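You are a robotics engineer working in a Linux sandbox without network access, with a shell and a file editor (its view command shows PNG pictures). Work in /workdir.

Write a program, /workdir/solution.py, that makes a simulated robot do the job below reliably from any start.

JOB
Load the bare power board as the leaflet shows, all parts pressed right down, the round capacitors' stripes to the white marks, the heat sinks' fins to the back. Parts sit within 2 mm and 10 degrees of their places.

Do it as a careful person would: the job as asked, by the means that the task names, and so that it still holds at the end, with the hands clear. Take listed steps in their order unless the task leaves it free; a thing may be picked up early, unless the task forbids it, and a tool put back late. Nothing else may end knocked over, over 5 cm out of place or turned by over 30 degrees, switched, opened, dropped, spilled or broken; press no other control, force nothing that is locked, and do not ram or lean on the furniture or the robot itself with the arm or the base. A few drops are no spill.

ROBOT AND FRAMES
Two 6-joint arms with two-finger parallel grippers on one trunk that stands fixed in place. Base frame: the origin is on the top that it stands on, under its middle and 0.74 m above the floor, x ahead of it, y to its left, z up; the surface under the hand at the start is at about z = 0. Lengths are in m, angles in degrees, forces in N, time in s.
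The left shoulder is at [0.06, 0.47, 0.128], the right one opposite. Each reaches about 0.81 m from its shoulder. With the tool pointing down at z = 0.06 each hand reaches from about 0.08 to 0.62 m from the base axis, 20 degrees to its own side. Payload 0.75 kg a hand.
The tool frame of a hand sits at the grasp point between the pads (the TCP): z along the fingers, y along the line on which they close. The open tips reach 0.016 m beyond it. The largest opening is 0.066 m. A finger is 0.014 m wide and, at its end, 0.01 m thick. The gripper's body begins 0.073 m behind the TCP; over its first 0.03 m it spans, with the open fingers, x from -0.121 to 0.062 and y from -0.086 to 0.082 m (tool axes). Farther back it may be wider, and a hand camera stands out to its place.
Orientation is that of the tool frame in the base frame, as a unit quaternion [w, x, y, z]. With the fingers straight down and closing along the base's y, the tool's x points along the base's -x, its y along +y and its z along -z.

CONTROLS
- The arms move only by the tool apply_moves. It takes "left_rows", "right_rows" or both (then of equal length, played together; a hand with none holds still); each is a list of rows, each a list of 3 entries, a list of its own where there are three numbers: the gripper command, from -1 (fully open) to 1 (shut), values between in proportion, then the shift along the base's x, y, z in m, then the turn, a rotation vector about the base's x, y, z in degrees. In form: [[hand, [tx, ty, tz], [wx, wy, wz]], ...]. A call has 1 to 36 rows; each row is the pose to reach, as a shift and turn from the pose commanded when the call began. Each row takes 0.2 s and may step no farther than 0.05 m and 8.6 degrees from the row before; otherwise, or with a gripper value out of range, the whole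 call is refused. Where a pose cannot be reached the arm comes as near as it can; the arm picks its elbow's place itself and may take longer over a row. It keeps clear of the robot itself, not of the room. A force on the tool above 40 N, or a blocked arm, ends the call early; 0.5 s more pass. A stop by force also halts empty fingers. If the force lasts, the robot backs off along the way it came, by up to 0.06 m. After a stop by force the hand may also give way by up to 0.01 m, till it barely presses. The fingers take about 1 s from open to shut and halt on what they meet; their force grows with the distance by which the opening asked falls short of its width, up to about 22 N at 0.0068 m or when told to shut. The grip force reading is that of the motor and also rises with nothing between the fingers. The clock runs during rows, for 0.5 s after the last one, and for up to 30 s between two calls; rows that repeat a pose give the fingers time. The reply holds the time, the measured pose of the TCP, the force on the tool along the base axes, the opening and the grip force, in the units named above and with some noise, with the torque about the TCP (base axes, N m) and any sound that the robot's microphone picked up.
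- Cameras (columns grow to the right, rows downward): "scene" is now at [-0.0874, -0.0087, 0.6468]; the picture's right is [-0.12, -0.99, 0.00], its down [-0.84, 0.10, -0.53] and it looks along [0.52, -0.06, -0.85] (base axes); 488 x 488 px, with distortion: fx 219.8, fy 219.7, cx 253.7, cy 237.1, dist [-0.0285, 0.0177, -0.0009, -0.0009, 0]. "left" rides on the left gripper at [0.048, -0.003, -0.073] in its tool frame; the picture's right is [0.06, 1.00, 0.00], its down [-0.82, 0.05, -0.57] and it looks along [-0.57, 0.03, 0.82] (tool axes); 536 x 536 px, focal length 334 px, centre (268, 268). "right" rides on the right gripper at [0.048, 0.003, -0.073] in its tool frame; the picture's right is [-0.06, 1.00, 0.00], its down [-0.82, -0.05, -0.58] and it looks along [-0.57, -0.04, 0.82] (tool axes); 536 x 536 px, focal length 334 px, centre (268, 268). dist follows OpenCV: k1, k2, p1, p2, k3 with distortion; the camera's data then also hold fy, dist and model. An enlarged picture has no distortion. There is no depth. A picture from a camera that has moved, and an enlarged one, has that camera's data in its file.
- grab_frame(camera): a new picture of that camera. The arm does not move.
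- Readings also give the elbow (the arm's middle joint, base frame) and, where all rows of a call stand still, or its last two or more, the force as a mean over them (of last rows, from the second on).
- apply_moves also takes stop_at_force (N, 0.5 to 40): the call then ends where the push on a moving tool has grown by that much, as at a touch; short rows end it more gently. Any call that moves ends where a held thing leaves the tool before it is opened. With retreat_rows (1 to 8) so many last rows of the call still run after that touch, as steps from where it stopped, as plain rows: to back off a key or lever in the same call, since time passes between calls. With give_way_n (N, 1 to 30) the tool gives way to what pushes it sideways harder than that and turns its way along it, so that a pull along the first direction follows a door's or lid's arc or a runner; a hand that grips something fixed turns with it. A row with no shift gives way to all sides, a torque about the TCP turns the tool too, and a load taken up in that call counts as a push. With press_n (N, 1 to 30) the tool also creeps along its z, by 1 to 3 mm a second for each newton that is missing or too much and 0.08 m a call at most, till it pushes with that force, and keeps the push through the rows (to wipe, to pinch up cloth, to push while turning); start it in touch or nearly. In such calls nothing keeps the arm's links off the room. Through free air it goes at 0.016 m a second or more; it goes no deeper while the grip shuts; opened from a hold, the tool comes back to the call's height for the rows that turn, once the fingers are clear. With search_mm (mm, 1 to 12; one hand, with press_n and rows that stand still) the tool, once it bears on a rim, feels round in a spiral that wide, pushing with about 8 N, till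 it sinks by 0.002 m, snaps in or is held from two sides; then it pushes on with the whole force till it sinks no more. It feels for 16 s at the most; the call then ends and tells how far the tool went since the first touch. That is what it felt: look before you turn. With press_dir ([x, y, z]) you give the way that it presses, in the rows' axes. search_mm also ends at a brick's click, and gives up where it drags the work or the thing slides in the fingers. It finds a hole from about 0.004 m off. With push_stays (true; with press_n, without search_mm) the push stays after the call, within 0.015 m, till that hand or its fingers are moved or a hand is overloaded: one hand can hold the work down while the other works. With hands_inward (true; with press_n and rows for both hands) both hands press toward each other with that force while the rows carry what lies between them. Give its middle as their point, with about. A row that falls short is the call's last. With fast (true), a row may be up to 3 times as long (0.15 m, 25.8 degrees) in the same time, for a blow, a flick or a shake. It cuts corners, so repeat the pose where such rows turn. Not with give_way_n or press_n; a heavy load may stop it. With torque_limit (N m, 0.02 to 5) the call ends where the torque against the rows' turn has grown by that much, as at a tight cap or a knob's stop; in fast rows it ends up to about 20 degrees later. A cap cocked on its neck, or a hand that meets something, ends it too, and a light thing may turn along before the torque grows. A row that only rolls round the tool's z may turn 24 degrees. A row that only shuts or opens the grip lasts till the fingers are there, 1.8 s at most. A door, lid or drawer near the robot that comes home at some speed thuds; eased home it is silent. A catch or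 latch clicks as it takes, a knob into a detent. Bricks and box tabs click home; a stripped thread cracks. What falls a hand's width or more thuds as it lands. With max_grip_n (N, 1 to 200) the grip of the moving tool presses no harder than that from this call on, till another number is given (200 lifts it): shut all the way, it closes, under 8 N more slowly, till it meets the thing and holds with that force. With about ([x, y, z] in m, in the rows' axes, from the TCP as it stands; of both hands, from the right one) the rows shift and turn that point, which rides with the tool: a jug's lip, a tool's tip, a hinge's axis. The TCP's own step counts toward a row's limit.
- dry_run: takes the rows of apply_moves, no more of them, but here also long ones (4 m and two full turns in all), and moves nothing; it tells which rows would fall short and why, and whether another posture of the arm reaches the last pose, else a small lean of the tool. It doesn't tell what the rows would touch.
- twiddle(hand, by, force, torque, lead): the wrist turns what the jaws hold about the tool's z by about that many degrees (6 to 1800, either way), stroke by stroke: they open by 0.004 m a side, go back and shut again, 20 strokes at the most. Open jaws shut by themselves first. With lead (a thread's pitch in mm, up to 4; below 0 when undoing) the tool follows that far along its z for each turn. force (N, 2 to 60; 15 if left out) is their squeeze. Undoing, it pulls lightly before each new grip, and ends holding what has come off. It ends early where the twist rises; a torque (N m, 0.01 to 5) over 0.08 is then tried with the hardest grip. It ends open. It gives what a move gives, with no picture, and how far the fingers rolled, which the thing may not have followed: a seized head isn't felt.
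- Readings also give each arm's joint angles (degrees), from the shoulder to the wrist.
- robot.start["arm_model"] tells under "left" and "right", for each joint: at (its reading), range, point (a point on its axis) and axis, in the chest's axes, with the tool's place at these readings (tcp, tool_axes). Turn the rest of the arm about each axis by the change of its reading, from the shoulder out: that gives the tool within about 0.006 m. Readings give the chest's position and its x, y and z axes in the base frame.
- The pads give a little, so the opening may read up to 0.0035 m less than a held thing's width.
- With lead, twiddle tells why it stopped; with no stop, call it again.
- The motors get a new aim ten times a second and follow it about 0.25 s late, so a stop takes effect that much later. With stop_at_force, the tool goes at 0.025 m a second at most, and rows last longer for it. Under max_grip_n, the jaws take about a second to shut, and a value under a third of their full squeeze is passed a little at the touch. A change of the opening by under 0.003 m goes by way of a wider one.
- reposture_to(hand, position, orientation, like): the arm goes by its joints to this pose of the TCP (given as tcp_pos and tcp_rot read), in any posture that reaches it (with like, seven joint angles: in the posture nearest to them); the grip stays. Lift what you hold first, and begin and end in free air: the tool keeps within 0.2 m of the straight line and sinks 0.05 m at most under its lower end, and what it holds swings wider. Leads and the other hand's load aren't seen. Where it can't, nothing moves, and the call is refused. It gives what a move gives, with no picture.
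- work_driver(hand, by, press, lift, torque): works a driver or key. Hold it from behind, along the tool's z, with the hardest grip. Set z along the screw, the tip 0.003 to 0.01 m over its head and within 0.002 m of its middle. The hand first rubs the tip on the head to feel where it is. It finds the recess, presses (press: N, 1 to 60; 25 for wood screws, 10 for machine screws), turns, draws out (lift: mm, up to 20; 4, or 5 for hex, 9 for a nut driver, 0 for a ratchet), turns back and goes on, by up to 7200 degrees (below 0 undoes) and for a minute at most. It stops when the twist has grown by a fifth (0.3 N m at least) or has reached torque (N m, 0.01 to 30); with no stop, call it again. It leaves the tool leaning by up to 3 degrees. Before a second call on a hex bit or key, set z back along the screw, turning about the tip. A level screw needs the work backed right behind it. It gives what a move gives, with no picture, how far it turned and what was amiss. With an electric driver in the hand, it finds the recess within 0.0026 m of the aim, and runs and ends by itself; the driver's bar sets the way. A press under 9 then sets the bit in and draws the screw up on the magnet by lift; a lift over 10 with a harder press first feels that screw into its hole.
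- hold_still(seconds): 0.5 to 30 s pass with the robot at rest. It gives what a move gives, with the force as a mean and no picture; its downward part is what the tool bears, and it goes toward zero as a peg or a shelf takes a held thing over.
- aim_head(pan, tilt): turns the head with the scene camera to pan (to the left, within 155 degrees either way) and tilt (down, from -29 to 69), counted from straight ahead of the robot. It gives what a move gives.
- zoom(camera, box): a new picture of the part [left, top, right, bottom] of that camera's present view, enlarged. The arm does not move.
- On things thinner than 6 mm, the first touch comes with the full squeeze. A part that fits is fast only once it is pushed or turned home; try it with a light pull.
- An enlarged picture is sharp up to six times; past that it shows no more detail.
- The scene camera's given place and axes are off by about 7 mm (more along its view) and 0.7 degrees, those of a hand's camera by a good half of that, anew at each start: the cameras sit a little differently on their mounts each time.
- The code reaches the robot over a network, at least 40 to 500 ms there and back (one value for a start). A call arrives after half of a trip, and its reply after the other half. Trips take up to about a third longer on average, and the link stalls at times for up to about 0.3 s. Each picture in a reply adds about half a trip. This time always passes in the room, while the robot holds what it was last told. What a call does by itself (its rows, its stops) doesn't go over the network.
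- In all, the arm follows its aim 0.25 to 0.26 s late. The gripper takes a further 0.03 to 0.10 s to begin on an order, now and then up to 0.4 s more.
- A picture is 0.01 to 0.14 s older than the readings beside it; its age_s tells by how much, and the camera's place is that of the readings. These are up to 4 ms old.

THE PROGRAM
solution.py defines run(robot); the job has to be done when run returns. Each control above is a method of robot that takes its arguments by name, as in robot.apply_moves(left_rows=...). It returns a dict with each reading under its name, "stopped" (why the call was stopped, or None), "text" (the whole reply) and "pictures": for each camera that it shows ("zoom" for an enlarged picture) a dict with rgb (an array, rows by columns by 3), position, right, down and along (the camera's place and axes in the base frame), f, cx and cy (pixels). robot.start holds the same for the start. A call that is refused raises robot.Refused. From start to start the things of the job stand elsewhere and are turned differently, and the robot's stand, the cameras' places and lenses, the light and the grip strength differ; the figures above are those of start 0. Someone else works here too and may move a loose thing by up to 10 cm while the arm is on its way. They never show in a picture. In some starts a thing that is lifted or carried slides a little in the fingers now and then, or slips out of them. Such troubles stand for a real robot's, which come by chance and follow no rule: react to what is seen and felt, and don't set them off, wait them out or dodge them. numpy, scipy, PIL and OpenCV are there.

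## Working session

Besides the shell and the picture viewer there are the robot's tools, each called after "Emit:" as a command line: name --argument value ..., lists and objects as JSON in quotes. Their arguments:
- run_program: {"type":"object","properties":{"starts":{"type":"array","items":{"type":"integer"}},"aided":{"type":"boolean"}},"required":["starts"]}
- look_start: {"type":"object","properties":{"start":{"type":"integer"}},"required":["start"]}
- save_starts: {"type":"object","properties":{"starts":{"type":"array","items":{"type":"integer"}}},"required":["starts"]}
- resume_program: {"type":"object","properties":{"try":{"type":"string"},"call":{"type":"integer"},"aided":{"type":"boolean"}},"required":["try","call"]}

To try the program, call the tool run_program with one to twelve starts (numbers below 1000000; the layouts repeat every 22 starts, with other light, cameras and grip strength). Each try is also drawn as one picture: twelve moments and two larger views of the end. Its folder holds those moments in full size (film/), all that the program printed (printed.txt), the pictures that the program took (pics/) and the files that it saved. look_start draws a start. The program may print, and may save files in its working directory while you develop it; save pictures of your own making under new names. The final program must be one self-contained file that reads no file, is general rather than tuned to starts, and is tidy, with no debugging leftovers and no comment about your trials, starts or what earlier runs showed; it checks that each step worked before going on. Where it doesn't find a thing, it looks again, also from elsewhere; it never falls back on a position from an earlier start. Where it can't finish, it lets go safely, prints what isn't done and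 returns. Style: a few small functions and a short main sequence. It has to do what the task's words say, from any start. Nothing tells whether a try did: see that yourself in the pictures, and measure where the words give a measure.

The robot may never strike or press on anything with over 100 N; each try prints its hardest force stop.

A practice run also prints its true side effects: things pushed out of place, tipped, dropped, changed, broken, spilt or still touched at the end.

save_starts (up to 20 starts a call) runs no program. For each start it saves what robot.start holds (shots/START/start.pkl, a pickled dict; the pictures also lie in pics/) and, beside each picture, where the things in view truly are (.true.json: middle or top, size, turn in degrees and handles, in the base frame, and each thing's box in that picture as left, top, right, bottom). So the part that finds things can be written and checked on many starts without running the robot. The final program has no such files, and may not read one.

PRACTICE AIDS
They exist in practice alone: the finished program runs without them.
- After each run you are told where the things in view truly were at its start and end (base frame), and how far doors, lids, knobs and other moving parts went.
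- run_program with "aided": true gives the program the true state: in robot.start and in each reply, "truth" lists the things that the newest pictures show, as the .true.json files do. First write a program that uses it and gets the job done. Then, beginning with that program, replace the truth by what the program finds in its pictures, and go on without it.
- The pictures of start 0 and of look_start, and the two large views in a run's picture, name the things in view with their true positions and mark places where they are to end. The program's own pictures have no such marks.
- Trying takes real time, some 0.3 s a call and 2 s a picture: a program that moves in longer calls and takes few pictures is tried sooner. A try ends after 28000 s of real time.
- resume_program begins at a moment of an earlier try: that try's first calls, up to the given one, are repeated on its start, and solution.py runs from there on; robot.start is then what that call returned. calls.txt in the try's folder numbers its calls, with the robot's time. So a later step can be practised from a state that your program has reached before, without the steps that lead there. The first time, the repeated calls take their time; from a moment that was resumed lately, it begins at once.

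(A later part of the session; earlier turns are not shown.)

```bash
cd /workdir; python3 - <<'E'
import cv2,glob,numpy as np
ims=[cv2.imread(f'/workdir/runs/033_start176/pics/{n}_left.png') for n in (926,998,1139,1475)]
cv2.imwrite('/tmp/m.png',np.hstack([cv2.resize(i,(450,450)) for i in ims]))
E
cat src/50_plan.py; cat src/10_shapes.py | sed -n 100,202p
```

```text
# ---------------------------------------------------------------- choosing how to hold a part

HANDOVER_COST, HANDOVER_SLACK, STANDOFF = 3.0, 4.0, 55.0


class Holds:
    """Tool poses in a part's frame, with the width held, the opening that clears the part, and a cost."""

    def __init__(self, poses, widths, spans, costs):
        self.poses, self.widths, self.spans, self.costs = poses, widths, spans, costs

    def __getitem__(self, which):
        return Holds(*[column[which] for column in vars(self).values()])

    def __len__(self):
        return len(self.costs)

    def __or__(self, other):
        return Holds(*map(np.concatenate, zip(vars(self).values(), vars(other).values())))

    def dearer(self, costs):
        """The same holds with costs added, the cheapest first and the impossible ones left out."""
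        costs = self.costs + costs
        return Holds(self.poses, self.widths, self.spans, costs)[np.argsort(costs)[:np.sum(costs < NEVER)]]


def thickness_map(shape, frame):
    """Cells of the frame's x-z plane that the part covers, and its least and greatest y at each."""
    ticks = np.arange(-int(shape.radius), shape.radius)
    cells = np.array(list(product(ticks, [0], ticks)))
    low, high = np.full(len(cells), 99.0), np.full(len(cells), -99.0)
    for colour in {piece.colour for piece in shape.pieces if not piece.mark} - {"pin"}:
        planes = Solid(np.concatenate([p.corners for p in shape.pieces if p.colour == colour])).planes @ frame
        limits = -(cells @ planes[:, :3].T + planes[:, 3]) / (planes[:, 1] + 1e-9)
        a, b = limits[:, planes[:, 1] < -1e-9].max(1), limits[:, planes[:, 1] > -1e-9].min(1)
        low, high = np.where(a < b, np.minimum(low, a), low), np.where(a < b, np.maximum(high, b), high)
    return cells[low < high], low[low < high], high[low < high]


@lru_cache(maxsize=2)
def all_holds(shape):
    """Every pinch in which the finger tips lie well on two opposite sides of a part."""
    axis, found = round_axis(shape), []
    leans, depths = (48, np.arange(4, 10, 0.75)) if axis == 0 else (24, np.array([4, 5.5, 7.5, 10, 13, 16, 20]))
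    for closing in spin(2, np.arange(4) * np.pi / 2) if axis is None else spin(axis, np.arange(12) * np.pi / 6):
        frame = pose(closing, shape.middle)
        cells, low, high = thickness_map(shape, frame)
        for R in spin(1, np.arange(leans) * 2 * np.pi / leans):
            x, _, z = (cells @ R).T
            tips = np.array(list(product(np.arange(-16, 17, 4), z.min() + depths)))
            side, depth = x - tips[:, :1], tips[:, 1:] - z
            under = (depth > -1) & (abs(side) < 8)
            top = np.where(under, high, -99).max(1, keepdims=True)
            bottom = np.where(under, low, 99).min(1, keepdims=True)
            patches = (high > top - 0.7) * (low < bottom + 0.7) * np.exp(-(side / 6.5) ** 6) * (depth / 2).clip(0, 1)
            for (a, b), y1, y0, area, moment in zip(tips, top[:, 0], bottom[:, 0], patches.sum(1), patches @ cells):
                if area > 26:
                    y = (y0 + y1) / 2
                    found.append((frame @ pose(R) @ shift((a, y, b) - TIP), y1 - y0,
                                  2 * max(high.max() - y, y - low.min()), 4 * np.exp(-area / 70) + norm(moment) / area / 10))
    return Holds(*map(np.array, zip(*found))).dearer(0)


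def rough_holds(part):
    """Pinches on or beside a lying part's middle from all sides: not firm, but good enough to move it."""
    corners = apply(part.pose, part.shape.corners) - part.middle
    levels = max(corners[:, 2].min() + 1.5, -8) + np.array([0, 3, 6])
    heading, lean, aside, level = np.array(list(product(np.arange(24) * 15 * DEG, np.arange(-3, 4) * 15 * DEG, (-5, 0, 5),
                                                        levels[levels < corners[:, 2].max() - 2.4]))).T
    R = spin(2, heading) @ spin(1, np.pi + lean)
    low, high = (corners @ R[:, :, 1].T).min(0), (corners @ R[:, :, 1].T).max(0)
    depth = (aside * np.sin(lean) - 7 * abs(np.sin(lean)) - level) / np.cos(lean)
    poses = pose(R, part.middle) @ shift(np.c_[aside, (low + high) / 2, depth] - TIP)
    askew = 1 - abs(R[:, :, 1] @ part.pose[:3, :3]).max(1)
    return Holds(inv(part.pose) @ poses, np.full(len(R), 2 * part.shape.half.min()), high - low,
                 6 + 12 * askew + (level - levels[0]) / 1.5 + abs(aside) / 4 + 3 * (1 - depth).clip(0))


def shuffled(holds, failures):
    """The holds with their costs varied, so that after a failure others are chosen."""
    rng = np.random.default_rng(failures)
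    return holds.dearer(min(failures, 3) * 0.8 * (1 + np.sin(holds.poses[:, :3, 1:3].reshape(-1, 6) @ rng.normal(0, 2, 6))))


def hand_outline(holds, slack):
    """Points round each hold's hand in its tool frame, from shut to opened by a slack on each side."""
    shut = hand_points(0)
    side, outward = np.sign(hand_points(2) - shut), np.minimum(abs(shut[:, 1]) / 10, 1)
    spread = holds.widths[:, None] / 2 + outward * ((holds.spans - holds.widths)[:, None] / 2 + slack)
    return (shut + side * spread[..., None]).astype(np.float32)


def hand_distance(points, holds, slack):
    """The least distance of each set of points, given in the tool's frame, from that hold's hand."""
    folded = points.copy()
    beyond = abs(points[..., 1]) - holds.widths[:, None] / 2
    folded[..., 1] = beyond - beyond.clip(0, (holds.spans - holds.widths)[:, None] / 2 + slack)
    return np.minimum(clearance(folded, fingers(0)[2:], 6), clearance(points, PALM, 24) / 4).min(1)


def tightness(room, least):
    return np.where(room > least, 3 * np.exp((least - np.maximum(room, least)) / 1.3), NEVER)


def placing_costs(arm, holds, T, solids, slack, retreat):
    """The cost of each hold on a part that stands at T, for reach, lean and room round the hand."""
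    tools = T @ holds.poses
    lean = np.arccos(np.clip(-tools[:, 2, 2], -1, 1))
    costs = np.where(lean < 50 * DEG, (lean / (30 * DEG)) ** 2, NEVER)
    k = np.flatnonzero(costs < NEVER)
    q = [arm.solve(U) for U in (tools[k], shift(retreat * Z) @ tools[k], tools[k] @ shift(-retreat * Z))]
    costs[k] += np.max([strain(angles) for angles in q], 0)
    k = np.flatnonzero(costs < NEVER)
    points = apply(tools[k], hand_outline(holds[k], slack))
    room = clearance(points, solids + KEEP_OUT, 12)
    room[:, -len(PALM_POINTS):] = room[:, -len(PALM_POINTS):] / 2 - 2
    costs[k] += tightness(room.min(1, initial=12), 0)
    return costs


def seating_costs(bench, arm, holds, slot):
    """For each of the part's ways round and each hold, the cost of seating the part with it."""
    off_axis = norm(apply(holds.poses, PAD)[:, :2] - SHAPES[slot.name].middle[:2], axis=1)
    lean = 1 - abs(holds.poses[:, 2, 2]) if slot.name != "fuse" else 0
    return np.array([placing_costs(arm, holds, bench.seat(slot) @ twin, bench.solids(), 2, 40)
                     for twin in twins(SHAPES[slot.name])]) + (off_axis / 5) ** 2 + 8 * lean


def picking_costs(bench, arm, holds, part):
    """For each hold the cost of picking the part up with it, failed approaches being shunned, and the fingers' slack."""
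    T = shift(-np.clip(hovering(part, bench.solids(part)), -2.5, 2.5) * Z) @ part.pose
    near = bench.solids(part) + bench.snags
    wide = [solid.widened(3) for solid in near + bench.rests]
    options = [(wide, 5, 0.5), (wide, 3.5, 0.8), (wide, 2, 2), (near, 5, 6), (near, 2, 8)]
    costs = np.array([placing_costs(arm, holds, T, solids, slack, STANDOFF) + extra for solids, slack, extra in options])
    eyes = apply(part.pose @ holds.poses, arm.mount[:3, 3] - STANDOFF * Z)
    failed = sum(4 * np.exp(-(norm(eyes - eye, axis=1) / 45) ** 2) for eye in bench.approaches)
    return costs.min(0) + failed, np.array([slack for _, slack, _ in options])[costs.argmin(0)]


def passable(holds, partners, enough):
    """The holds that can pass a part to or from one of the partners, with the whole cost."""
    best = np.full(len(holds), NEVER)
    facing_each = holds.poses[:, :3, 2] @ partners.poses[:, :3, 2].T
    first, second = np.nonzero(facing_each < 0.55)
    costs = HANDOVER_COST + partners.costs[second] + 1.5 * (facing_each[first, second] + 0.1) ** 2
    order = np.argsort(holds.costs[first] + costs)[:90000]
    for k in np.array_split(order, len(order) // 1500 + 1):
        k = k[costs[k] < best[first[k]] - 0.3]
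        a, b = holds[first[k]], partners[second[k]]
        between = (inv(a.poses) @ b.poses).astype(np.float32)
        room = hand_distance(apply(between, hand_outline(b, HANDOVER_SLACK)), a, HANDOVER_SLACK)
        free = room > 1.3
        back = apply(inv(between[free]).astype(np.float32), hand_outline(a[free], HANDOVER_SLACK))
        room[free] = np.minimum(room[free], hand_distance(back, b[free], HANDOVER_SLACK))
        np.minimum.at(best, first[k], costs[k] + 2 * tightness(room, 1.3))
        if np.sum(best < NEVER) >= enough and len(k) and (holds.costs + best).min() < (a.costs + costs[k]).max() + 0.5:
            break
    return holds.dearer(best)


class Ways:
    """The holds from which each arm can get a part into its slot, at once or through the other hand."""

    def __init__(self, rig, bench, slot, failures=0):
        self.rig, self.bench, self.slot = rig, bench, slot
        self.holds = shuffled(all_holds(SHAPES[slot.name]), failures)
        self.seating = {arm: self.direct(arm, self.holds) for arm in rig.arms}

    def direct(self, arm, holds):
        return holds.dearer(seating_costs(self.bench, arm, holds, self.slot).min(0))

    @lru_cache(maxsize=2)
    def between(self, arm):
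        return passable(self.holds[:2500], self.seating[self.rig.other(arm)][:200], 200)

    def onward(self, arm, holds, limit=NEVER):
        """The holds with the cost of all that is still to come; ways dearer than a limit are not sought."""
        other, ways = self.rig.other(arm), self.direct(arm, holds)
        for count, seating in ((1, self.seating[other]), (2, self.seating[arm])):
            if len(seating) and len(holds):
                least = holds.costs[0] + seating.costs[0] + count * HANDOVER_COST + (count - 1) * self.holds.costs[0]
                if least + 1 < ways.costs.min(initial=limit):
                    ways = ways | passable(holds[:600], seating[:400] if count == 1 else self.between(other), 1)
        return ways.dearer(0)


def levelling(part):
    """For a round part, the turn about its axis after which some of its holds close level."""
    axis, up = round_axis(part.shape), part.pose[2, :3]
    if axis is None:
        return np.eye(4)
    return turn(np.arctan2(up[(axis + 2) % 3], up[(axis + 1) % 3]) * np.eye(3)[axis], part.shape.middle)


def plan_pick(rig, bench, part, ways=None):
    """The best arm and hold for picking a part up, with a view to seating it if ways are given."""
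    holds, best = (ways.holds if ways else all_holds(part.shape))[:], (NEVER, None, None)
    holds.poses = levelling(part) @ holds.poses
    holds = holds if ways else holds | rough_holds(part)
    for arm in sorted(rig.arms, key=lambda arm: norm(part.middle - arm.shoulder[:3, 3])):
        picks = holds.dearer(picking_costs(bench, arm, holds, part)[0])
        picks = ways.onward(arm, picks, best[0]) if ways else picks
        if len(picks) and picks.costs[0] < best[0]:
            best = picks.costs[0], arm, picks[:1]
    return best[1:]


def present_hold(arm):
    tool, body = inv(arm.load.pose), apply(arm.load.pose, arm.load.shape.corners)
    span = 2 * abs(body[:, 1]).max()
    return Holds(tool[None], np.array([min(arm.width + 2, span)]), np.array([span]), np.zeros(1))


def plan_meeting(rig, bench, giver, hold):
    """Joint angles at which the giver offers its load so that the other hand can take it with a hold."""
    taker, solids = rig.other(giver), bench.no_go
    turns = np.array([facing(z) @ spin(2, roll) for z in directions(260) if z[2] < 0.3 for roll in np.arange(18) * np.pi / 9])
    places = np.array(list(product((260, 340), np.arange(-240, 241, 80), (125, 165, 215, 275))), float)
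    over_foam = clearance(places * (1, 1, 0), bench.foams) < -14
    taking, found = giver.load.pose @ hold.poses[0], []
    for place, soft_landing in zip(places, over_foam):
        tools = pose(turns, place) @ shift(-TIP)
        a, b = giver.solve(tools), taker.solve(tools @ taking)
        costs = strain(a) + strain(b) + place[2] / 120 - 0.7 * soft_landing + effort(giver, a) / 15
        found += [(costs[k], tools[k]) for k in np.argsort(costs)[:12] if costs[k] < NEVER]
    for _, T in sorted(found, key=lambda pair: pair[0]):
        back = np.array([np.eye(4), shift(-STANDOFF * Z)])
        a, b = giver.solve(T @ back), taker.solve(T @ taking @ back)
        if min(leeway(a).min(), leeway(b).min()) > 0 and taker.room(b, solids, 16).min() > 15 \
                and giver.room(a, solids + taker.solids(b[0])[:2], 16).min() > 15:
            return a[0], b[1]
    return None


def plan_handover(rig, bench, giver, ways):
    """The other hand's hold and the arms' meeting, or None if the giver had better seat its load itself."""
    held, taker = present_hold(giver), rig.other(giver)
    own = ways.direct(giver, held).costs.min(initial=NEVER)
    if own < HANDOVER_COST + 2:
        return None
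    holds = passable(ways.seating[taker], held, 20)
    if holds.costs.min(initial=NEVER) > 2 * HANDOVER_COST + 3:
        holds = (holds | passable(ways.between(taker), held, 20)).dearer(0)
    for k in np.flatnonzero(holds.costs < own)[:8]:
        meeting = plan_meeting(rig, bench, giver, holds[[k]])
        if meeting:
            return holds[[k]], meeting
    if own >= NEVER:
        raise DeadEnd(f"the {giver.load.name} cannot be passed on")
    return None
        self.corners = np.concatenate([p.corners for p in pieces])
        body = np.concatenate([p.corners for p in pieces if p.colour != "pin" and not p.mark])
        self.middle = (body.min(0) + body.max(0)) / 2
        self.half = np.ptp(body, axis=0) / 2
        self.radius = norm(self.corners - self.middle, axis=1).max()
        self.colours = sorted({p.colour for p in pieces})
        self.hull = wrap(self.corners)

    def edges_of(self, k):
        """Rows of point, tangent, both faces' normals, weight as an outline, weight as a crease."""
        piece, rows = self.pieces[k], []
        hull = ConvexHull(piece.corners)
        for face, others in enumerate(hull.neighbors):
            for corner, other in enumerate(others):
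                n1, n2 = hull.equations[[face, other], :3]
                if other > face and n1 @ n2 < 0.9995:
                    a, b = piece.corners[np.delete(hull.simplices[face], corner)]
                    count = int(norm(b - a) / 0.9) + 1
                    step = norm(b - a) / count * (1.5 if piece.colour == "pin" else 1)
                    crease = 0 if n1 @ n2 > 0.8 or piece.colour == "pin" else 0.2 if n1 @ n2 > 0.5 else 0.45
                    crease = 1 if piece.mark and n1 @ n2 < 0.3 else crease
                    rows += [[*(a + (b - a) * (i + 0.5) / count), *unit(b - a), *n1, *n2, step, step * crease]
                             for i in range(count)]
        rows = np.array(rows)
        for j, other in enumerate(self.pieces):
            if j != k:
                depth = -self.solids[j].distance(rows[:, :3])
                rows[depth > 0.04, 12:] = 0
                rows[depth > -0.2, 12:] *= 0.3 if other.colour == piece.colour else 1
        return rows[rows[:, 12] > 0]

    def faces_of(self, k):
        """Rows of point, normal times area, colour number."""
        piece, rng = self.pieces[k], np.random.default_rng(0)
        hull = ConvexHull(piece.corners)
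        corners = piece.corners[hull.simplices]
        area = norm(cross(corners[:, 1] - corners[:, 0], corners[:, 2] - corners[:, 0]), axis=1) / 2
        count = int(area.sum() / 4) + 1
        face = np.searchsorted(np.cumsum(area), (np.arange(count) + 0.5) / count * area.sum())
        points = np.einsum("ni,nij->nj", rng.dirichlet([1, 1, 1], count), corners[face])
        rows = np.c_[points, hull.equations[face, :3] * area.sum() / count,
                     np.full(count, self.colours.index(piece.colour))]
        buried = [solid.distance(points) < 0.01 for j, solid in enumerate(self.solids) if j != k]
        return rows[~np.any(buried, axis=0)]

    @cached_property
    def edges(self):
        return np.concatenate([self.edges_of(k) for k in range(len(self.pieces))])

    @cached_property
    def faces(self):
        return np.concatenate([self.faces_of(k) for k in range(len(self.pieces))])

    def edges_from(self, eye):
        """Points, tangents and weights of the edges that show from an eye in the shape's frame."""
        rows = self.edges
        sight = eye - rows[:, :3]
        front1, front2 = (rows[:, 6:9] * sight).sum(1) > 0, (rows[:, 9:12] * sight).sum(1) > 0
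        weight = np.where(front1 != front2, rows[:, 12], rows[:, 13] * front1)
        rows, weight = rows[weight > 0], weight[weight > 0]
        shown = ~blocked(rows[:, :3], eye, self.solids, 0.12)
        rows, weight = rows[shown], weight[shown]
        weight = weight * norm(cross(rows[:, 3:6], unit(eye - rows[:, :3])), axis=1)
        flat = (unit(rows[:, :3] - eye) @ facing(unit(self.middle - eye)))[:, :2] * norm(self.middle - eye)
        cells = np.unique(np.floor(flat / 1.3) @ (1, 1000), return_inverse=True)[1]
        return rows[:, :3], rows[:, 3:6], weight / np.maximum(1, np.bincount(cells, weight)[cells] / 1.7)

    @staticmethod
    def signal(view, lines, normals):
        return view.contrast(lines, normals[:, None])

    def faces_from(self, eye):
        """Points, apparent areas and colour numbers of the faces that show from an eye."""
        area = (self.faces[:, 3:6] * unit(eye - self.faces[:, :3])).sum(1)
        rows, area = self.faces[area > 0], area[area > 0]
        shown = ~blocked(rows[:, :3], eye, self.solids, 0.03)
        return rows[shown, :3], area[shown], rows[shown, 6].astype(int)


SHAPES = {name: Shape(pieces) for name, pieces in {
    "fuse": fuse(),
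    "fuse cover": cover(),
    "output header": header(28, "white") + pins(10),
    "mains header": header(16, "orange") + pins(4),
    "bridge rectifier": [block(22, 6, (0, 19), "black", 0.9)] + pins(7.55),
    "relay": [block(20, 16, (0, 17), "teal", 0.9)] + pins(6.25),
    "mains capacitor": [block(26, 11, (0, 19), "yellow", 1.0)] + pins(11.25),
    "ring choke": ring_choke() + pins(6.25),
    "line choke": line_choke() + pins(7.5),
    "output capacitor": can(8, 25, "blue") + pins(3.75, radius=0.5),
    "standby transformer": transformer((21.6, 20, (0, 3.2)), (24, 8.8, 20), 5.2, (16, 17.6, (4, 16.6)), "red")
    + pins(7.5, 7),
    "main transformer": transformer((36, 34, (0, 3.5)), (40, 15, 30), 9.2, (27, 30, (4, 25.5)), "yellow")
    + pins(12.5, 13),
    "heat sink": heat_sink() + pins(19, radius=0.9),
    "reservoir capacitor": can(12.5, 35, "brown") + pins(5),
}.items()}
CANS = ("output capacitor", "reservoir capacitor")


def round_axis(shape):
    """The axis about which a part's body is round, if there is one."""
    return {SHAPES["fuse"]: 0, **{SHAPES[name]: 2 for name in CANS}}.get(shape)
```

View /tmp/m.png

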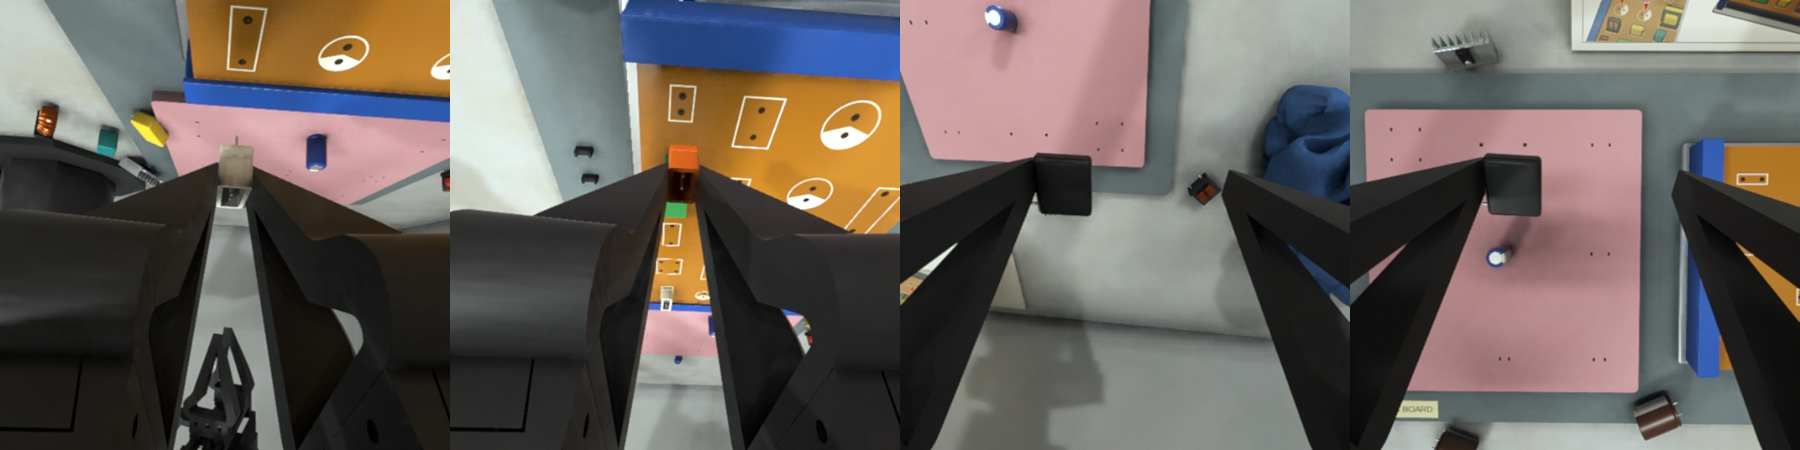

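```bash
cd /workdir; sed -n 55,100p src/10_shapes.py; cat dev/exp16.py; cat dev/harness.py; cat dev/lib.py | head -60; grep -h -A4 'room bridge' runs/0*_start0/log.txt | cut -c1-170 | tail -30
```

```text
            cut(winding, 1, thickness / 2), cut(winding, 1, -thickness / 2)]


def line_choke():
    profile = [(1.2, 5), (4.1, 7.8), (4.1, 19), (2.6, 21.5)]
    coils = [cut(lathe(profile, "copper", at=(x, side * 4.4, 0), sides=16), 1, side * 3.7)
             for x in (-5.1, 5.1) for side in (-1, 1)]
    return [block(26, 18, (0, 4), "black", 0.7), block(26, 7.4, (4, 25), "black", 1.0), *coils]


def ring_choke():
    middle = (0, 0, 15)
    return [block(22.4, 14.2, (0, 3), "black", 0.7),
            lathe([(9.8, -5.7), (11.1, -3.8), (12, -1.3), (12, 1.3), (11.1, 3.8), (9.8, 5.7)], "copper", 1, middle),
            lathe([(7.6, -5.8), (7.6, 5.8)], "hollow", 1, middle, sides=16)]


def heat_sink():
    fins = [block((x - 0.65, x + 0.65), (1.5, 10.5), (0, 30), "metal") for x in np.linspace(-22.35, 22.35, 8)]
    return [block(46, 3, (0, 30), "metal"), *fins, block(10, (-6, -1.5), (0.3, 16), "black", 0.5),
            lathe([(2.3, -6.6), (2.3, -6)], "metal", 1, (0, 0, 12), sides=16, mark=True)]


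def fuse():
    caps = [lathe([(3.15, side * 9.5), (3.15, side * 15)], "metal", 0, sides=16) for side in (-1, 1)]
    return [lathe([(3, -9.5), (3, 9.5)], "ceramic", 0, sides=16), *caps]


def cover():
    return [block(39, 15, (0, 13), "green", 0.6), block(34.4, 10, (-0.05, 1), "hollow", mark=True)]


def wrap(points):
    """A solid of at most 26 faces around the points."""
    normals = unit(np.array([n for n in product((-1, 0, 1), repeat=3) if any(n)], float))
    planes = np.c_[normals, -(points @ normals.T).max(0)]
    return Solid(HalfspaceIntersection(planes, points.mean(0)).intersections, planes)


class Shape:
    """Convex pieces, with samples of their edges and faces for fitting to pictures."""

    def __init__(self, pieces):
        self.pieces = pieces
        self.solids = [Solid(p.corners) for p in pieces]
        self.corners = np.concatenate([p.corners for p in pieces])
def run(robot):
    rig=RIG[0]=Rig(robot)
    bench=Bench(calibrate(rig)); measure_furniture(rig,bench)
    jobs={2:[('fuse',(506,99,10))],16:[('fuse',(375,190,10))],13:[('fuse',(434,167,10))],20:[('line choke',(485,588,11))],21:[('main transformer',None)]}[START%22]
    for name,at in jobs:
        if at: bench.loose.append(Part(name,shift(at)@shift(-SHAPES[name].middle)))
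    if START%22==21:
        bench.loose.append(Part('mains capacitor',shift((528,473,23))@shift(-SHAPES['mains capacitor'].middle),37))
    else: Search.parts=lambda s,near: []
    for name,at in jobs:
        slot=next(s for s in SLOTS if s.name==name)
        t=robot.t; ok=load_slot(rig,bench,slot); print('RESULT',name,ok,'%.0f %.0f'%(robot.t,robot.t-t))
    withdraw(rig,bench)
TRIES,PATIENCE=5,200
# ---- dev harness
import resource, pickle, time as _time, os, traceback, re, sys
np.set_printoptions(precision=2, suppress=True, linewidth=170)
class Proxy:
    def __init__(s, robot): s._r=robot; s.n=0; s.t=robot.start.get("time",0); s.last=None; s.Refused=robot.Refused; s.start=robot.start
    def __getattr__(s, name):
        f=getattr(s._r,name)
        def g(**k):
            if os.path.exists('/workdir/STOP') or os.path.exists('STOP'): raise SystemExit('stopped by hand')
            r=f(**k); s.n+=1; s.t=r.get("time",s.t); s.last=r; return r
        return g
def arm_state(a):
    d=dict(a.__dict__); d['load']=None if a.load is None else (a.load.name,a.load.pose); return d
def restore_rig(robot, states):
    rig=Rig.__new__(Rig); rig.robot=robot; rig.latched=0; rig.time=0; rig.arms=[]
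    for d in states:
        a=Arm.__new__(Arm); a.gains=np.ones(3); a.__dict__.update(d); rig.arms.append(a)
        if a.load: a.load=Part(*a.load)
        if 'tool_offset' not in d: a.tool_offset=shift(a.given_mount[:3,3]-CAMERA_PLACES[a.name]); a.set_errors(a.errors); a.load=a.load and Part(a.load.name,inv(a.tool_offset)@a.load.pose)
    return rig
def pk(v): return (v.rgb, v.focal, v.centre, v.camera, [(s.corners, s.planes) for s in v.screens])
ROBOT=[None]; COUNT=[0]
def overlay(view,items,text=''):
    im=view.rgb[...,::-1].copy()
    for shape,T in items:
        p,t,w=shown_edges(shape,T,view)
        for q,ww in zip(view.project(apply(T,p)),w):
            cv2.circle(im,(int(q[0]*16),int(q[1]*16)),16,(0,255,0) if ww>0.45 else (255,0,255),-1,cv2.LINE_AA,4)
    cv2.putText(im,text,(5,22),0,0.7,(0,0,255),2)
    return im
def fmt(x):
    if isinstance(x,np.ndarray) and x.shape==(4,4): return fmt(x[:3,3])+fmt(rotvec(x)/DEG)
    if isinstance(x,np.ndarray): return '('+' '.join('%.1f'%v for v in x.ravel())+')'
    return '%.2f'%x if isinstance(x,(float,np.floating)) else str(x)
PICS=globals().get('PICS',()); RIG=[None]
def tell_truth(name,middle,seat=None):
    T=[t for t in (ROBOT[0].last or {}).get('truth',[]) if t['name'].replace('ceramic ','').startswith(name) and ('cover' in t['name'])==('cover' in name) and 'centre' in t] if ROBOT[0] else []
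    if T:
        t=min(T,key=lambda t:norm(np.array(t['centre'])*1e3-middle)); c=np.array(t['centre'])*1e3
        print('     truth',fmt(c),'minus belief',fmt(c-middle),'' if seat is None else 'in seat '+fmt(apply(inv(seat),c)),'yaw',t.get('yaw'),'tilt',t.get('tilt'),flush=True)
def note(kind,*a):
    r=ROBOT[0]; head='%d %.0f %s'%(r.n,r.t,kind) if r else kind
    if kind=='heard':
        if a[0]: print(head,*a,flush=True)
    elif kind=='other way' and norm(rotvec(a[1].pose@inv(a[0].pose)))<.3: pass
    elif kind=='reply':
        r_=a[0]; t=[l for l in r_['text'].split('\n') if l and 'stops so far' not in l and not re.match(r'(left|right)[_ ](tcp|cont|wrist|grip|joint|elbow|mean)|chest|head pan|time:|heard',l)]
        if t or r_['stopped']: print(head,r_['stopped'],t,flush=True)
    elif len(a)==3 and isinstance(a[0],Arm):
        arm,slot,b=a; T=inv(b.seat(slot))@arm.carried.pose; T=min((T@w for w in twins(arm.load.shape)),key=lambda T:norm(rotvec(T)))
        print(head,fmt(T),'off %.1f %.1f'%off_seat(b,slot,arm.carried.pose),'F',fmt(arm.force),'w %.1f'%arm.width,flush=True)
        if slot.name in PICS and r:
            v=Rig.look(RIG[0],arm,arm.carried.middle,70); COUNT[0]+=1; cv2.imwrite('dbg/%04d_%s.jpg'%(COUNT[0],kind),overlay(v,[(arm.load.shape,arm.carried.pose)],'%d %s'%(r.n,kind)))
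        if r and (slot.name in PICS or kind=='seen'): tell_truth(slot.name,arm.carried.middle,b.seat(slot))
    elif kind=='checkpoint':
        rig,b=a; RIG[0]=rig; d=dict(board=b.board,mat=b.mat,lshift=b.leaflet.corners[:,1].mean()-b.mat[1,3],filled=[SLOTS.index(s) for s in b.filled],loose=[(p.name,p.pose,p.score) for p in b.loose],mistakes=[],astray=b.astray,latched=rig.latched)
        os.makedirs('ck',exist_ok=True); pickle.dump((d,[arm_state(x) for x in rig.arms]),open('ck/%d.pkl'%r.n,'wb')); print(head,'==== filled',len(b.filled),'loose',len(b.loose),'cpu %.0f rss %d wall %s'%(_time.process_time(),resource.getrusage(0).ru_maxrss/1024,_time.strftime('%H:%M')),flush=True)
    elif len(a)==3 and isinstance(a[1],Fit):
        part,fit,views=a; d=fit.pose@inv(part.pose)
        print(head,part.name,'%.0f %.2f'%fit[:2],'at',fmt(apply(fit.pose,part.shape.middle)),'moved',fmt(apply(d,part.middle)-part.middle),fmt(rotvec(d)/DEG),flush=True)
        if kind in('examine','seated','again'): tell_truth(part.name,apply(fit.pose,part.shape.middle))
        os.makedirs('dbg',exist_ok=True)
        for k,v in enumerate(views):
            COUNT[0]+=1; name='dbg/%04d_%s'%(COUNT[0],kind)
            cv2.imwrite(name+'.jpg',overlay(v,[(part.shape,fit.pose)],'%d %s %.0f %.2f'%(r.n if r else 0,kind,*fit[:2])))
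            pickle.dump((getattr(part,'name',''),part.pose,fit.pose,(cv2.imencode('.jpg',v.rgb,[1,97])[1],)+pk(v)[1:]),open(name+'.pkl','wb'))
    else: print(head,*map(fmt,a),flush=True)
def start_from(robot,path):
    robot=ROBOT[0]=Proxy(robot); board,st=pickle.load(open(path,'rb')); rig=restore_rig(robot,st)
    for a in rig.arms: a.checks=np.full(6,4.)
    return rig,Bench(board)
def bench_from(d):
    b=Bench(d['board']); b.furnish(d['mat'][:2,3],d['lshift']); b.filled=[SLOTS[i] for i in d['filled']]; b.loose=[Part(*p) for p in d['loose']]; b.astray=d.get('astray',{}); return b
def resume_from(robot,run,n):
    robot=ROBOT[0]=Proxy(robot); robot.n=n; d,st=pickle.load(open(glob.glob(f'/workdir/runs/{run}*/ck/{n}.pkl')[0],'rb'))
    rig,b=restore_rig(robot,st),bench_from(d); rig.latched=d.get('latched',sum(s.name in LATCHING for s in b.filled)); RIG[0]=rig
    return rig,b
import glob
START=int(os.getcwd().split('start')[-1]) if 'start' in os.getcwd() else None
if 'run' in globals():
    _run=run
    def run(robot):
        sys.stdout=open('log.txt','w',buffering=1); ROBOT[0]=Proxy(robot)
        try: _run(ROBOT[0])
        except Exception: traceback.print_exc(file=sys.stdout); raise
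import glob,os
os.environ.setdefault('OPENBLAS_NUM_THREADS','1')
for _f in sorted(glob.glob('/workdir/src/*.py')):
    exec(compile(open(_f).read(),_f,'exec'),globals())
import pickle,time,sys,json
np.set_printoptions(precision=2,suppress=True,linewidth=170)
from mont import mont
def draw(view,items,text=''):
    im=view.rgb[...,::-1].copy()
    for shape,T in items:
        p,t,w=shown_edges(shape,T,view)
        for q,ww in zip(view.project(apply(T,p)),w):
            cv2.circle(im,(int(q[0]*16),int(q[1]*16)),16,(0,255,0) if ww>0.45 else (255,0,255),-1,cv2.LINE_AA,4)
    cv2.putText(im,text,(5,22),0,0.7,(0,0,255),2)
    return im
def rawview(p):
    return View(p['rgb'],p['f'],(p['cx']-.5,p['cy']-.5),pose(cv2.Rodrigues(cv2.Rodrigues(np.stack([p['right'],p['down'],p['along']],1))[0])[0],p['position']*1e3))
def unpack(t): return View(t[0],t[1],t[2],t[3],[Solid(*s) for s in t[4]])
def truth(s):
    T=[]
    for f in glob.glob(f'/workdir/shots/{s%22}/pics/*.true.json'):
        d=json.load(open(f)); d=d if isinstance(d,list) else d.get('things',d)
        for t in d:
            if not any(u['name']==t['name'] and u['centre']==t['centre'] for u in T): T.append(t)
    return [dict(t,name=t['name'].replace('ceramic ',''),c=np.array(t['centre'])*1e3) for t in T]
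def load_dbg(f):
    name,T0,T1,t=pickle.load(open(f,'rb'))
    v=unpack((cv2.imdecode(t[0],1),)+tuple(t[1:])); return name,T0,T1,v
def frames_of(run,rig,lo=2,hi=26):
    fs=[f for f in sorted(glob.glob(f'/workdir/runs/{run}/pics/*.json')) if 'zoom' not in f and 'scene' not in f][lo:hi]
    V=[]
    for f in fs:
        j=json.load(open(f)); arm=rig.arms['right' in f]
        given=camera_pose({k:np.array(v) for k,v in j.items()})
        q=arm.nominal_angles(given@inv(arm.given_mount))
        V.append(View(cv2.imread(f[:-4]+'png')[...,::-1].copy(),j['f'],(267.5,267.5),arm.tool(q)@arm.mount,[s.at(arm.tool(q)) for s in fingers(66)]))
    return V
def state_of(run,ck=None):
    ck=ck or min(int(os.path.basename(f)[:-4]) for f in glob.glob(f'/workdir/runs/{run}/ck/*.pkl'))
    d,st=pickle.load(open(f'/workdir/runs/{run}/ck/{ck}.pkl','rb'))
    class R: start={}; Refused=None
    return restore_rig(R,st),bench_from(d)
_r=globals().pop('run',None); exec(open('/workdir/dev/harness.py').read()); run=_r
def wire(im,view,solid,col=(0,255,0)):
    from scipy.spatial import ConvexHull
    h=ConvexHull(solid.corners)
    for f,nb in enumerate(h.neighbors):
        for c,o in enumerate(nb):
            if o>f and h.equations[f,:3]@h.equations[o,:3]<.999:
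                a,b=view.project(solid.corners[np.delete(h.simplices[f],c)]); cv2.line(im,tuple((a*16).astype(int)),tuple((b*16).astype(int)),col,1,cv2.LINE_AA,4)
776 1418 room bridge rectifier (310.5 348.4 10.5)(70.7 73.5 66.5)
778 1429 again bridge rectifier 43 0.76 at (319.5 348.2 9.9) moved (-0.5 -0.3 0.1) (0.6 -0.3 -0.1)
     truth (322.0 347.0 10.0) minus belief (2.5 -1.2 0.1)  yaw 91.0 tilt 90
780 1433 reached (-0.3 -0.3 -0.6) (0.5 0.1 8.3)
781 1434 pinch bridge rectifier 22.40 6.00 (0.3 1.8 0.6)(-0.2 0.2 -0.2)
```

```bash
cd /workdir; grep -B14 -A12 'a move was stopped' runs/033_start188/log.txt | cut -c1-230; echo; grep -B12 -A10 'thud' runs/033_start189/log.txt | cut -c1-200
```

```text
118 417 spot fuse 3 0.40 at (407.7 -256.1 10.5) moved (0.0 -0.0 -0.0) (0.0 0.0 0.0)
119 417 spot fuse 6 0.43 at (427.4 -291.2 10.9) moved (0.0 0.0 -0.0) (0.0 -0.0 0.0)
121 438 overview (297.4 -359.1 12.0) 4
123 440 overview (87.4 673.4 12.0) 3
125 443 overview (542.4 655.9 12.0) 1
125 443 checkpoint ==== filled 0 loose 29 cpu 337 rss 221 wall 06:24
127 449 first fuse 17 0.54 at (138.8 -96.7 13.8) moved (-0.7 14.1 3.7) (-50.6 29.9 -95.7)
129 455 first fuse 36 0.75 at (46.4 191.4 1.4) moved (-1.2 -0.3 -3.0) (68.2 40.7 10.4)
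131 460 examine fuse 51 0.63 at (46.2 191.2 3.7) moved (-0.3 -0.2 2.3) (-43.7 -17.5 -3.2)
131 460 pick fuse 5.38 left (0.0 1.0 0.0) (0.0 -0.0 -1.0) (0.0 -1.0 0.0) (-0.0 4.3 0.0)
133 469 again fuse 30 0.67 at (46.6 191.0 3.6) moved (0.5 -0.2 -0.1) (0.1 -0.1 0.0)
135 471 reached (-0.5 -0.2 0.4) (-1.1 1.6 11.5)
136 472 touched (46.3 191.0 16.7) (1.5 5.9 23.0)
137 473 reply stopped in row 1 (left hand): the force on the tool passed its limit at 40 N (the readings are from after the stop); the commanded pose is now the measured one ['stopped in row 1 (left hand): the force on the tool pa
a move was stopped (stopped in row 1 (left hand): the force on the tool passed its limit at 40 N (the readings are from after the stop); the commanded pose is now the measured one); trying again
139 474 checkpoint ==== filled 0 loose 28 cpu 349 rss 221 wall 06:24
143 480 first fuse 35 0.75 at (46.8 191.3 2.5) moved (0.2 0.3 -1.1) (-95.4 -67.4 -3.3)
145 485 examine fuse 63 0.71 at (46.8 191.2 2.6) moved (-0.1 -0.0 0.1) (4.0 4.8 0.3)
145 485 pick fuse 5.54 left (-0.0 1.0 -0.0) (0.0 0.0 1.0) (0.0 -1.0 0.0) (0.0 4.2 -0.0)
148 498 again fuse 28 0.59 at (47.1 191.3 2.7) moved (0.3 0.1 0.1) (0.0 -0.0 0.4)
150 501 reached (0.1 0.2 -0.5) (0.5 -1.4 6.9)
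151 502 touched (46.5 191.1 16.6) (0.6 2.8 18.6)
152 503 pinch fuse 5.20 6.30 (0.0 -1.0 -0.0)(-0.1 -0.0 -0.0)
154 504 inspect fuse 26 0.72 at (-0.4 -0.7 14.2) moved (-0.4 -0.7 -0.1) (0.0 4.2 -0.1)
156 510 print 365.65 0.93 (0.2 -0.6 -0.0)(0.0 0.0 -0.1)
157 510 inspect fuse 28 0.80 at (0.4 -0.6 13.5) moved (0.8 0.1 -0.6) (-0.0 1.8 -0.1)
161 514 above (0.3 0.2 7.7)(0.0 -0.1 0.1) off 0.4 7.8 F (1.0 -0.3 -4.1) w 5.2

662 1508 spot line choke -22 0.28 at (23.3 629.5 22.0) moved (-0.0 0.0 0.0) (-0.0 -0.0 -0.0)
663 1508 spot line choke -23 0.38 at (71.8 642.4 17.7) moved (-0.0 0.0 0.0) (0.0 -0.0 0.0)
665 1516 overview (161.9 558.1 12.0) 76
666 1516 spot line choke -30 0.28 at (139.6 610.3 22.2) moved (-0.0 0.0 0.0) (-0.0 -0.0 0.0)
667 1516 spot line choke -12 0.37 at (167.9 614.4 22.5) moved (0.0 0.0 -0.0) (-0.0 0.0 0.0)
669 1525 overview (485.7 -448.1 12.0) 70
671 1528 overview (249.4 -533.9 12.0) 43
673 1532 overview (616.9 -351.9 12.0) 31
675 1535 overview (411.6 646.8 12.0) 28
678 1540 overview (21.9 -544.4 12.0) 4
680 1543 overview (56.9 698.1 12.0) 2
682 1546 overview (371.9 698.1 12.0) 1
683 1552 heard heard: thud 2
684 1552 overview (158.3 34.0 25.3) 591
685 1552 spot line choke -40 0.44 at (305.0 71.6 43.0) moved (0.0 -0.0 0.0) (-0.0 0.0 -0.0)
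686 1552 spot line choke -44 0.31 at (360.7 45.6 50.4) moved (-0.0 0.0 -0.0) (0.0 0.0 -0.0)
687 1552 spot line choke -54 0.27 at (362.9 42.0 44.8) moved (-0.0 0.0 -0.0) (0.0 0.0 -0.0)
688 1552 spot line choke -63 0.17 at (312.2 126.3 47.9) moved (0.0 0.0 0.0) (0.0 0.0 0.0)
689 1552 spot line choke -57 0.20 at (313.0 -23.6 50.8) moved (0.0 0.0 -0.0) (0.0 0.0 -0.0)
690 1552 spot line choke -59 0.19 at (268.0 -23.2 50.7) moved (-0.0 -0.0 0.0) (-0.0 -0.0 -0.0)
691 1552 spot line choke -46 0.33 at (228.1 30.0 47.6) moved (-0.0 -0.0 -0.0) (-0.0 0.0 0.0)
692 1552 spot line choke -66 0.18 at (311.3 13.9 50.5) moved (-0.0 -0.0 0.0) (0.0 -0.0 0.0)
693 1552 spot line choke -45 0.31 at (361.9 99.2 48.7) moved (-0.0 -0.0 -0.0) (-0.0 -0.0 0.0)
```

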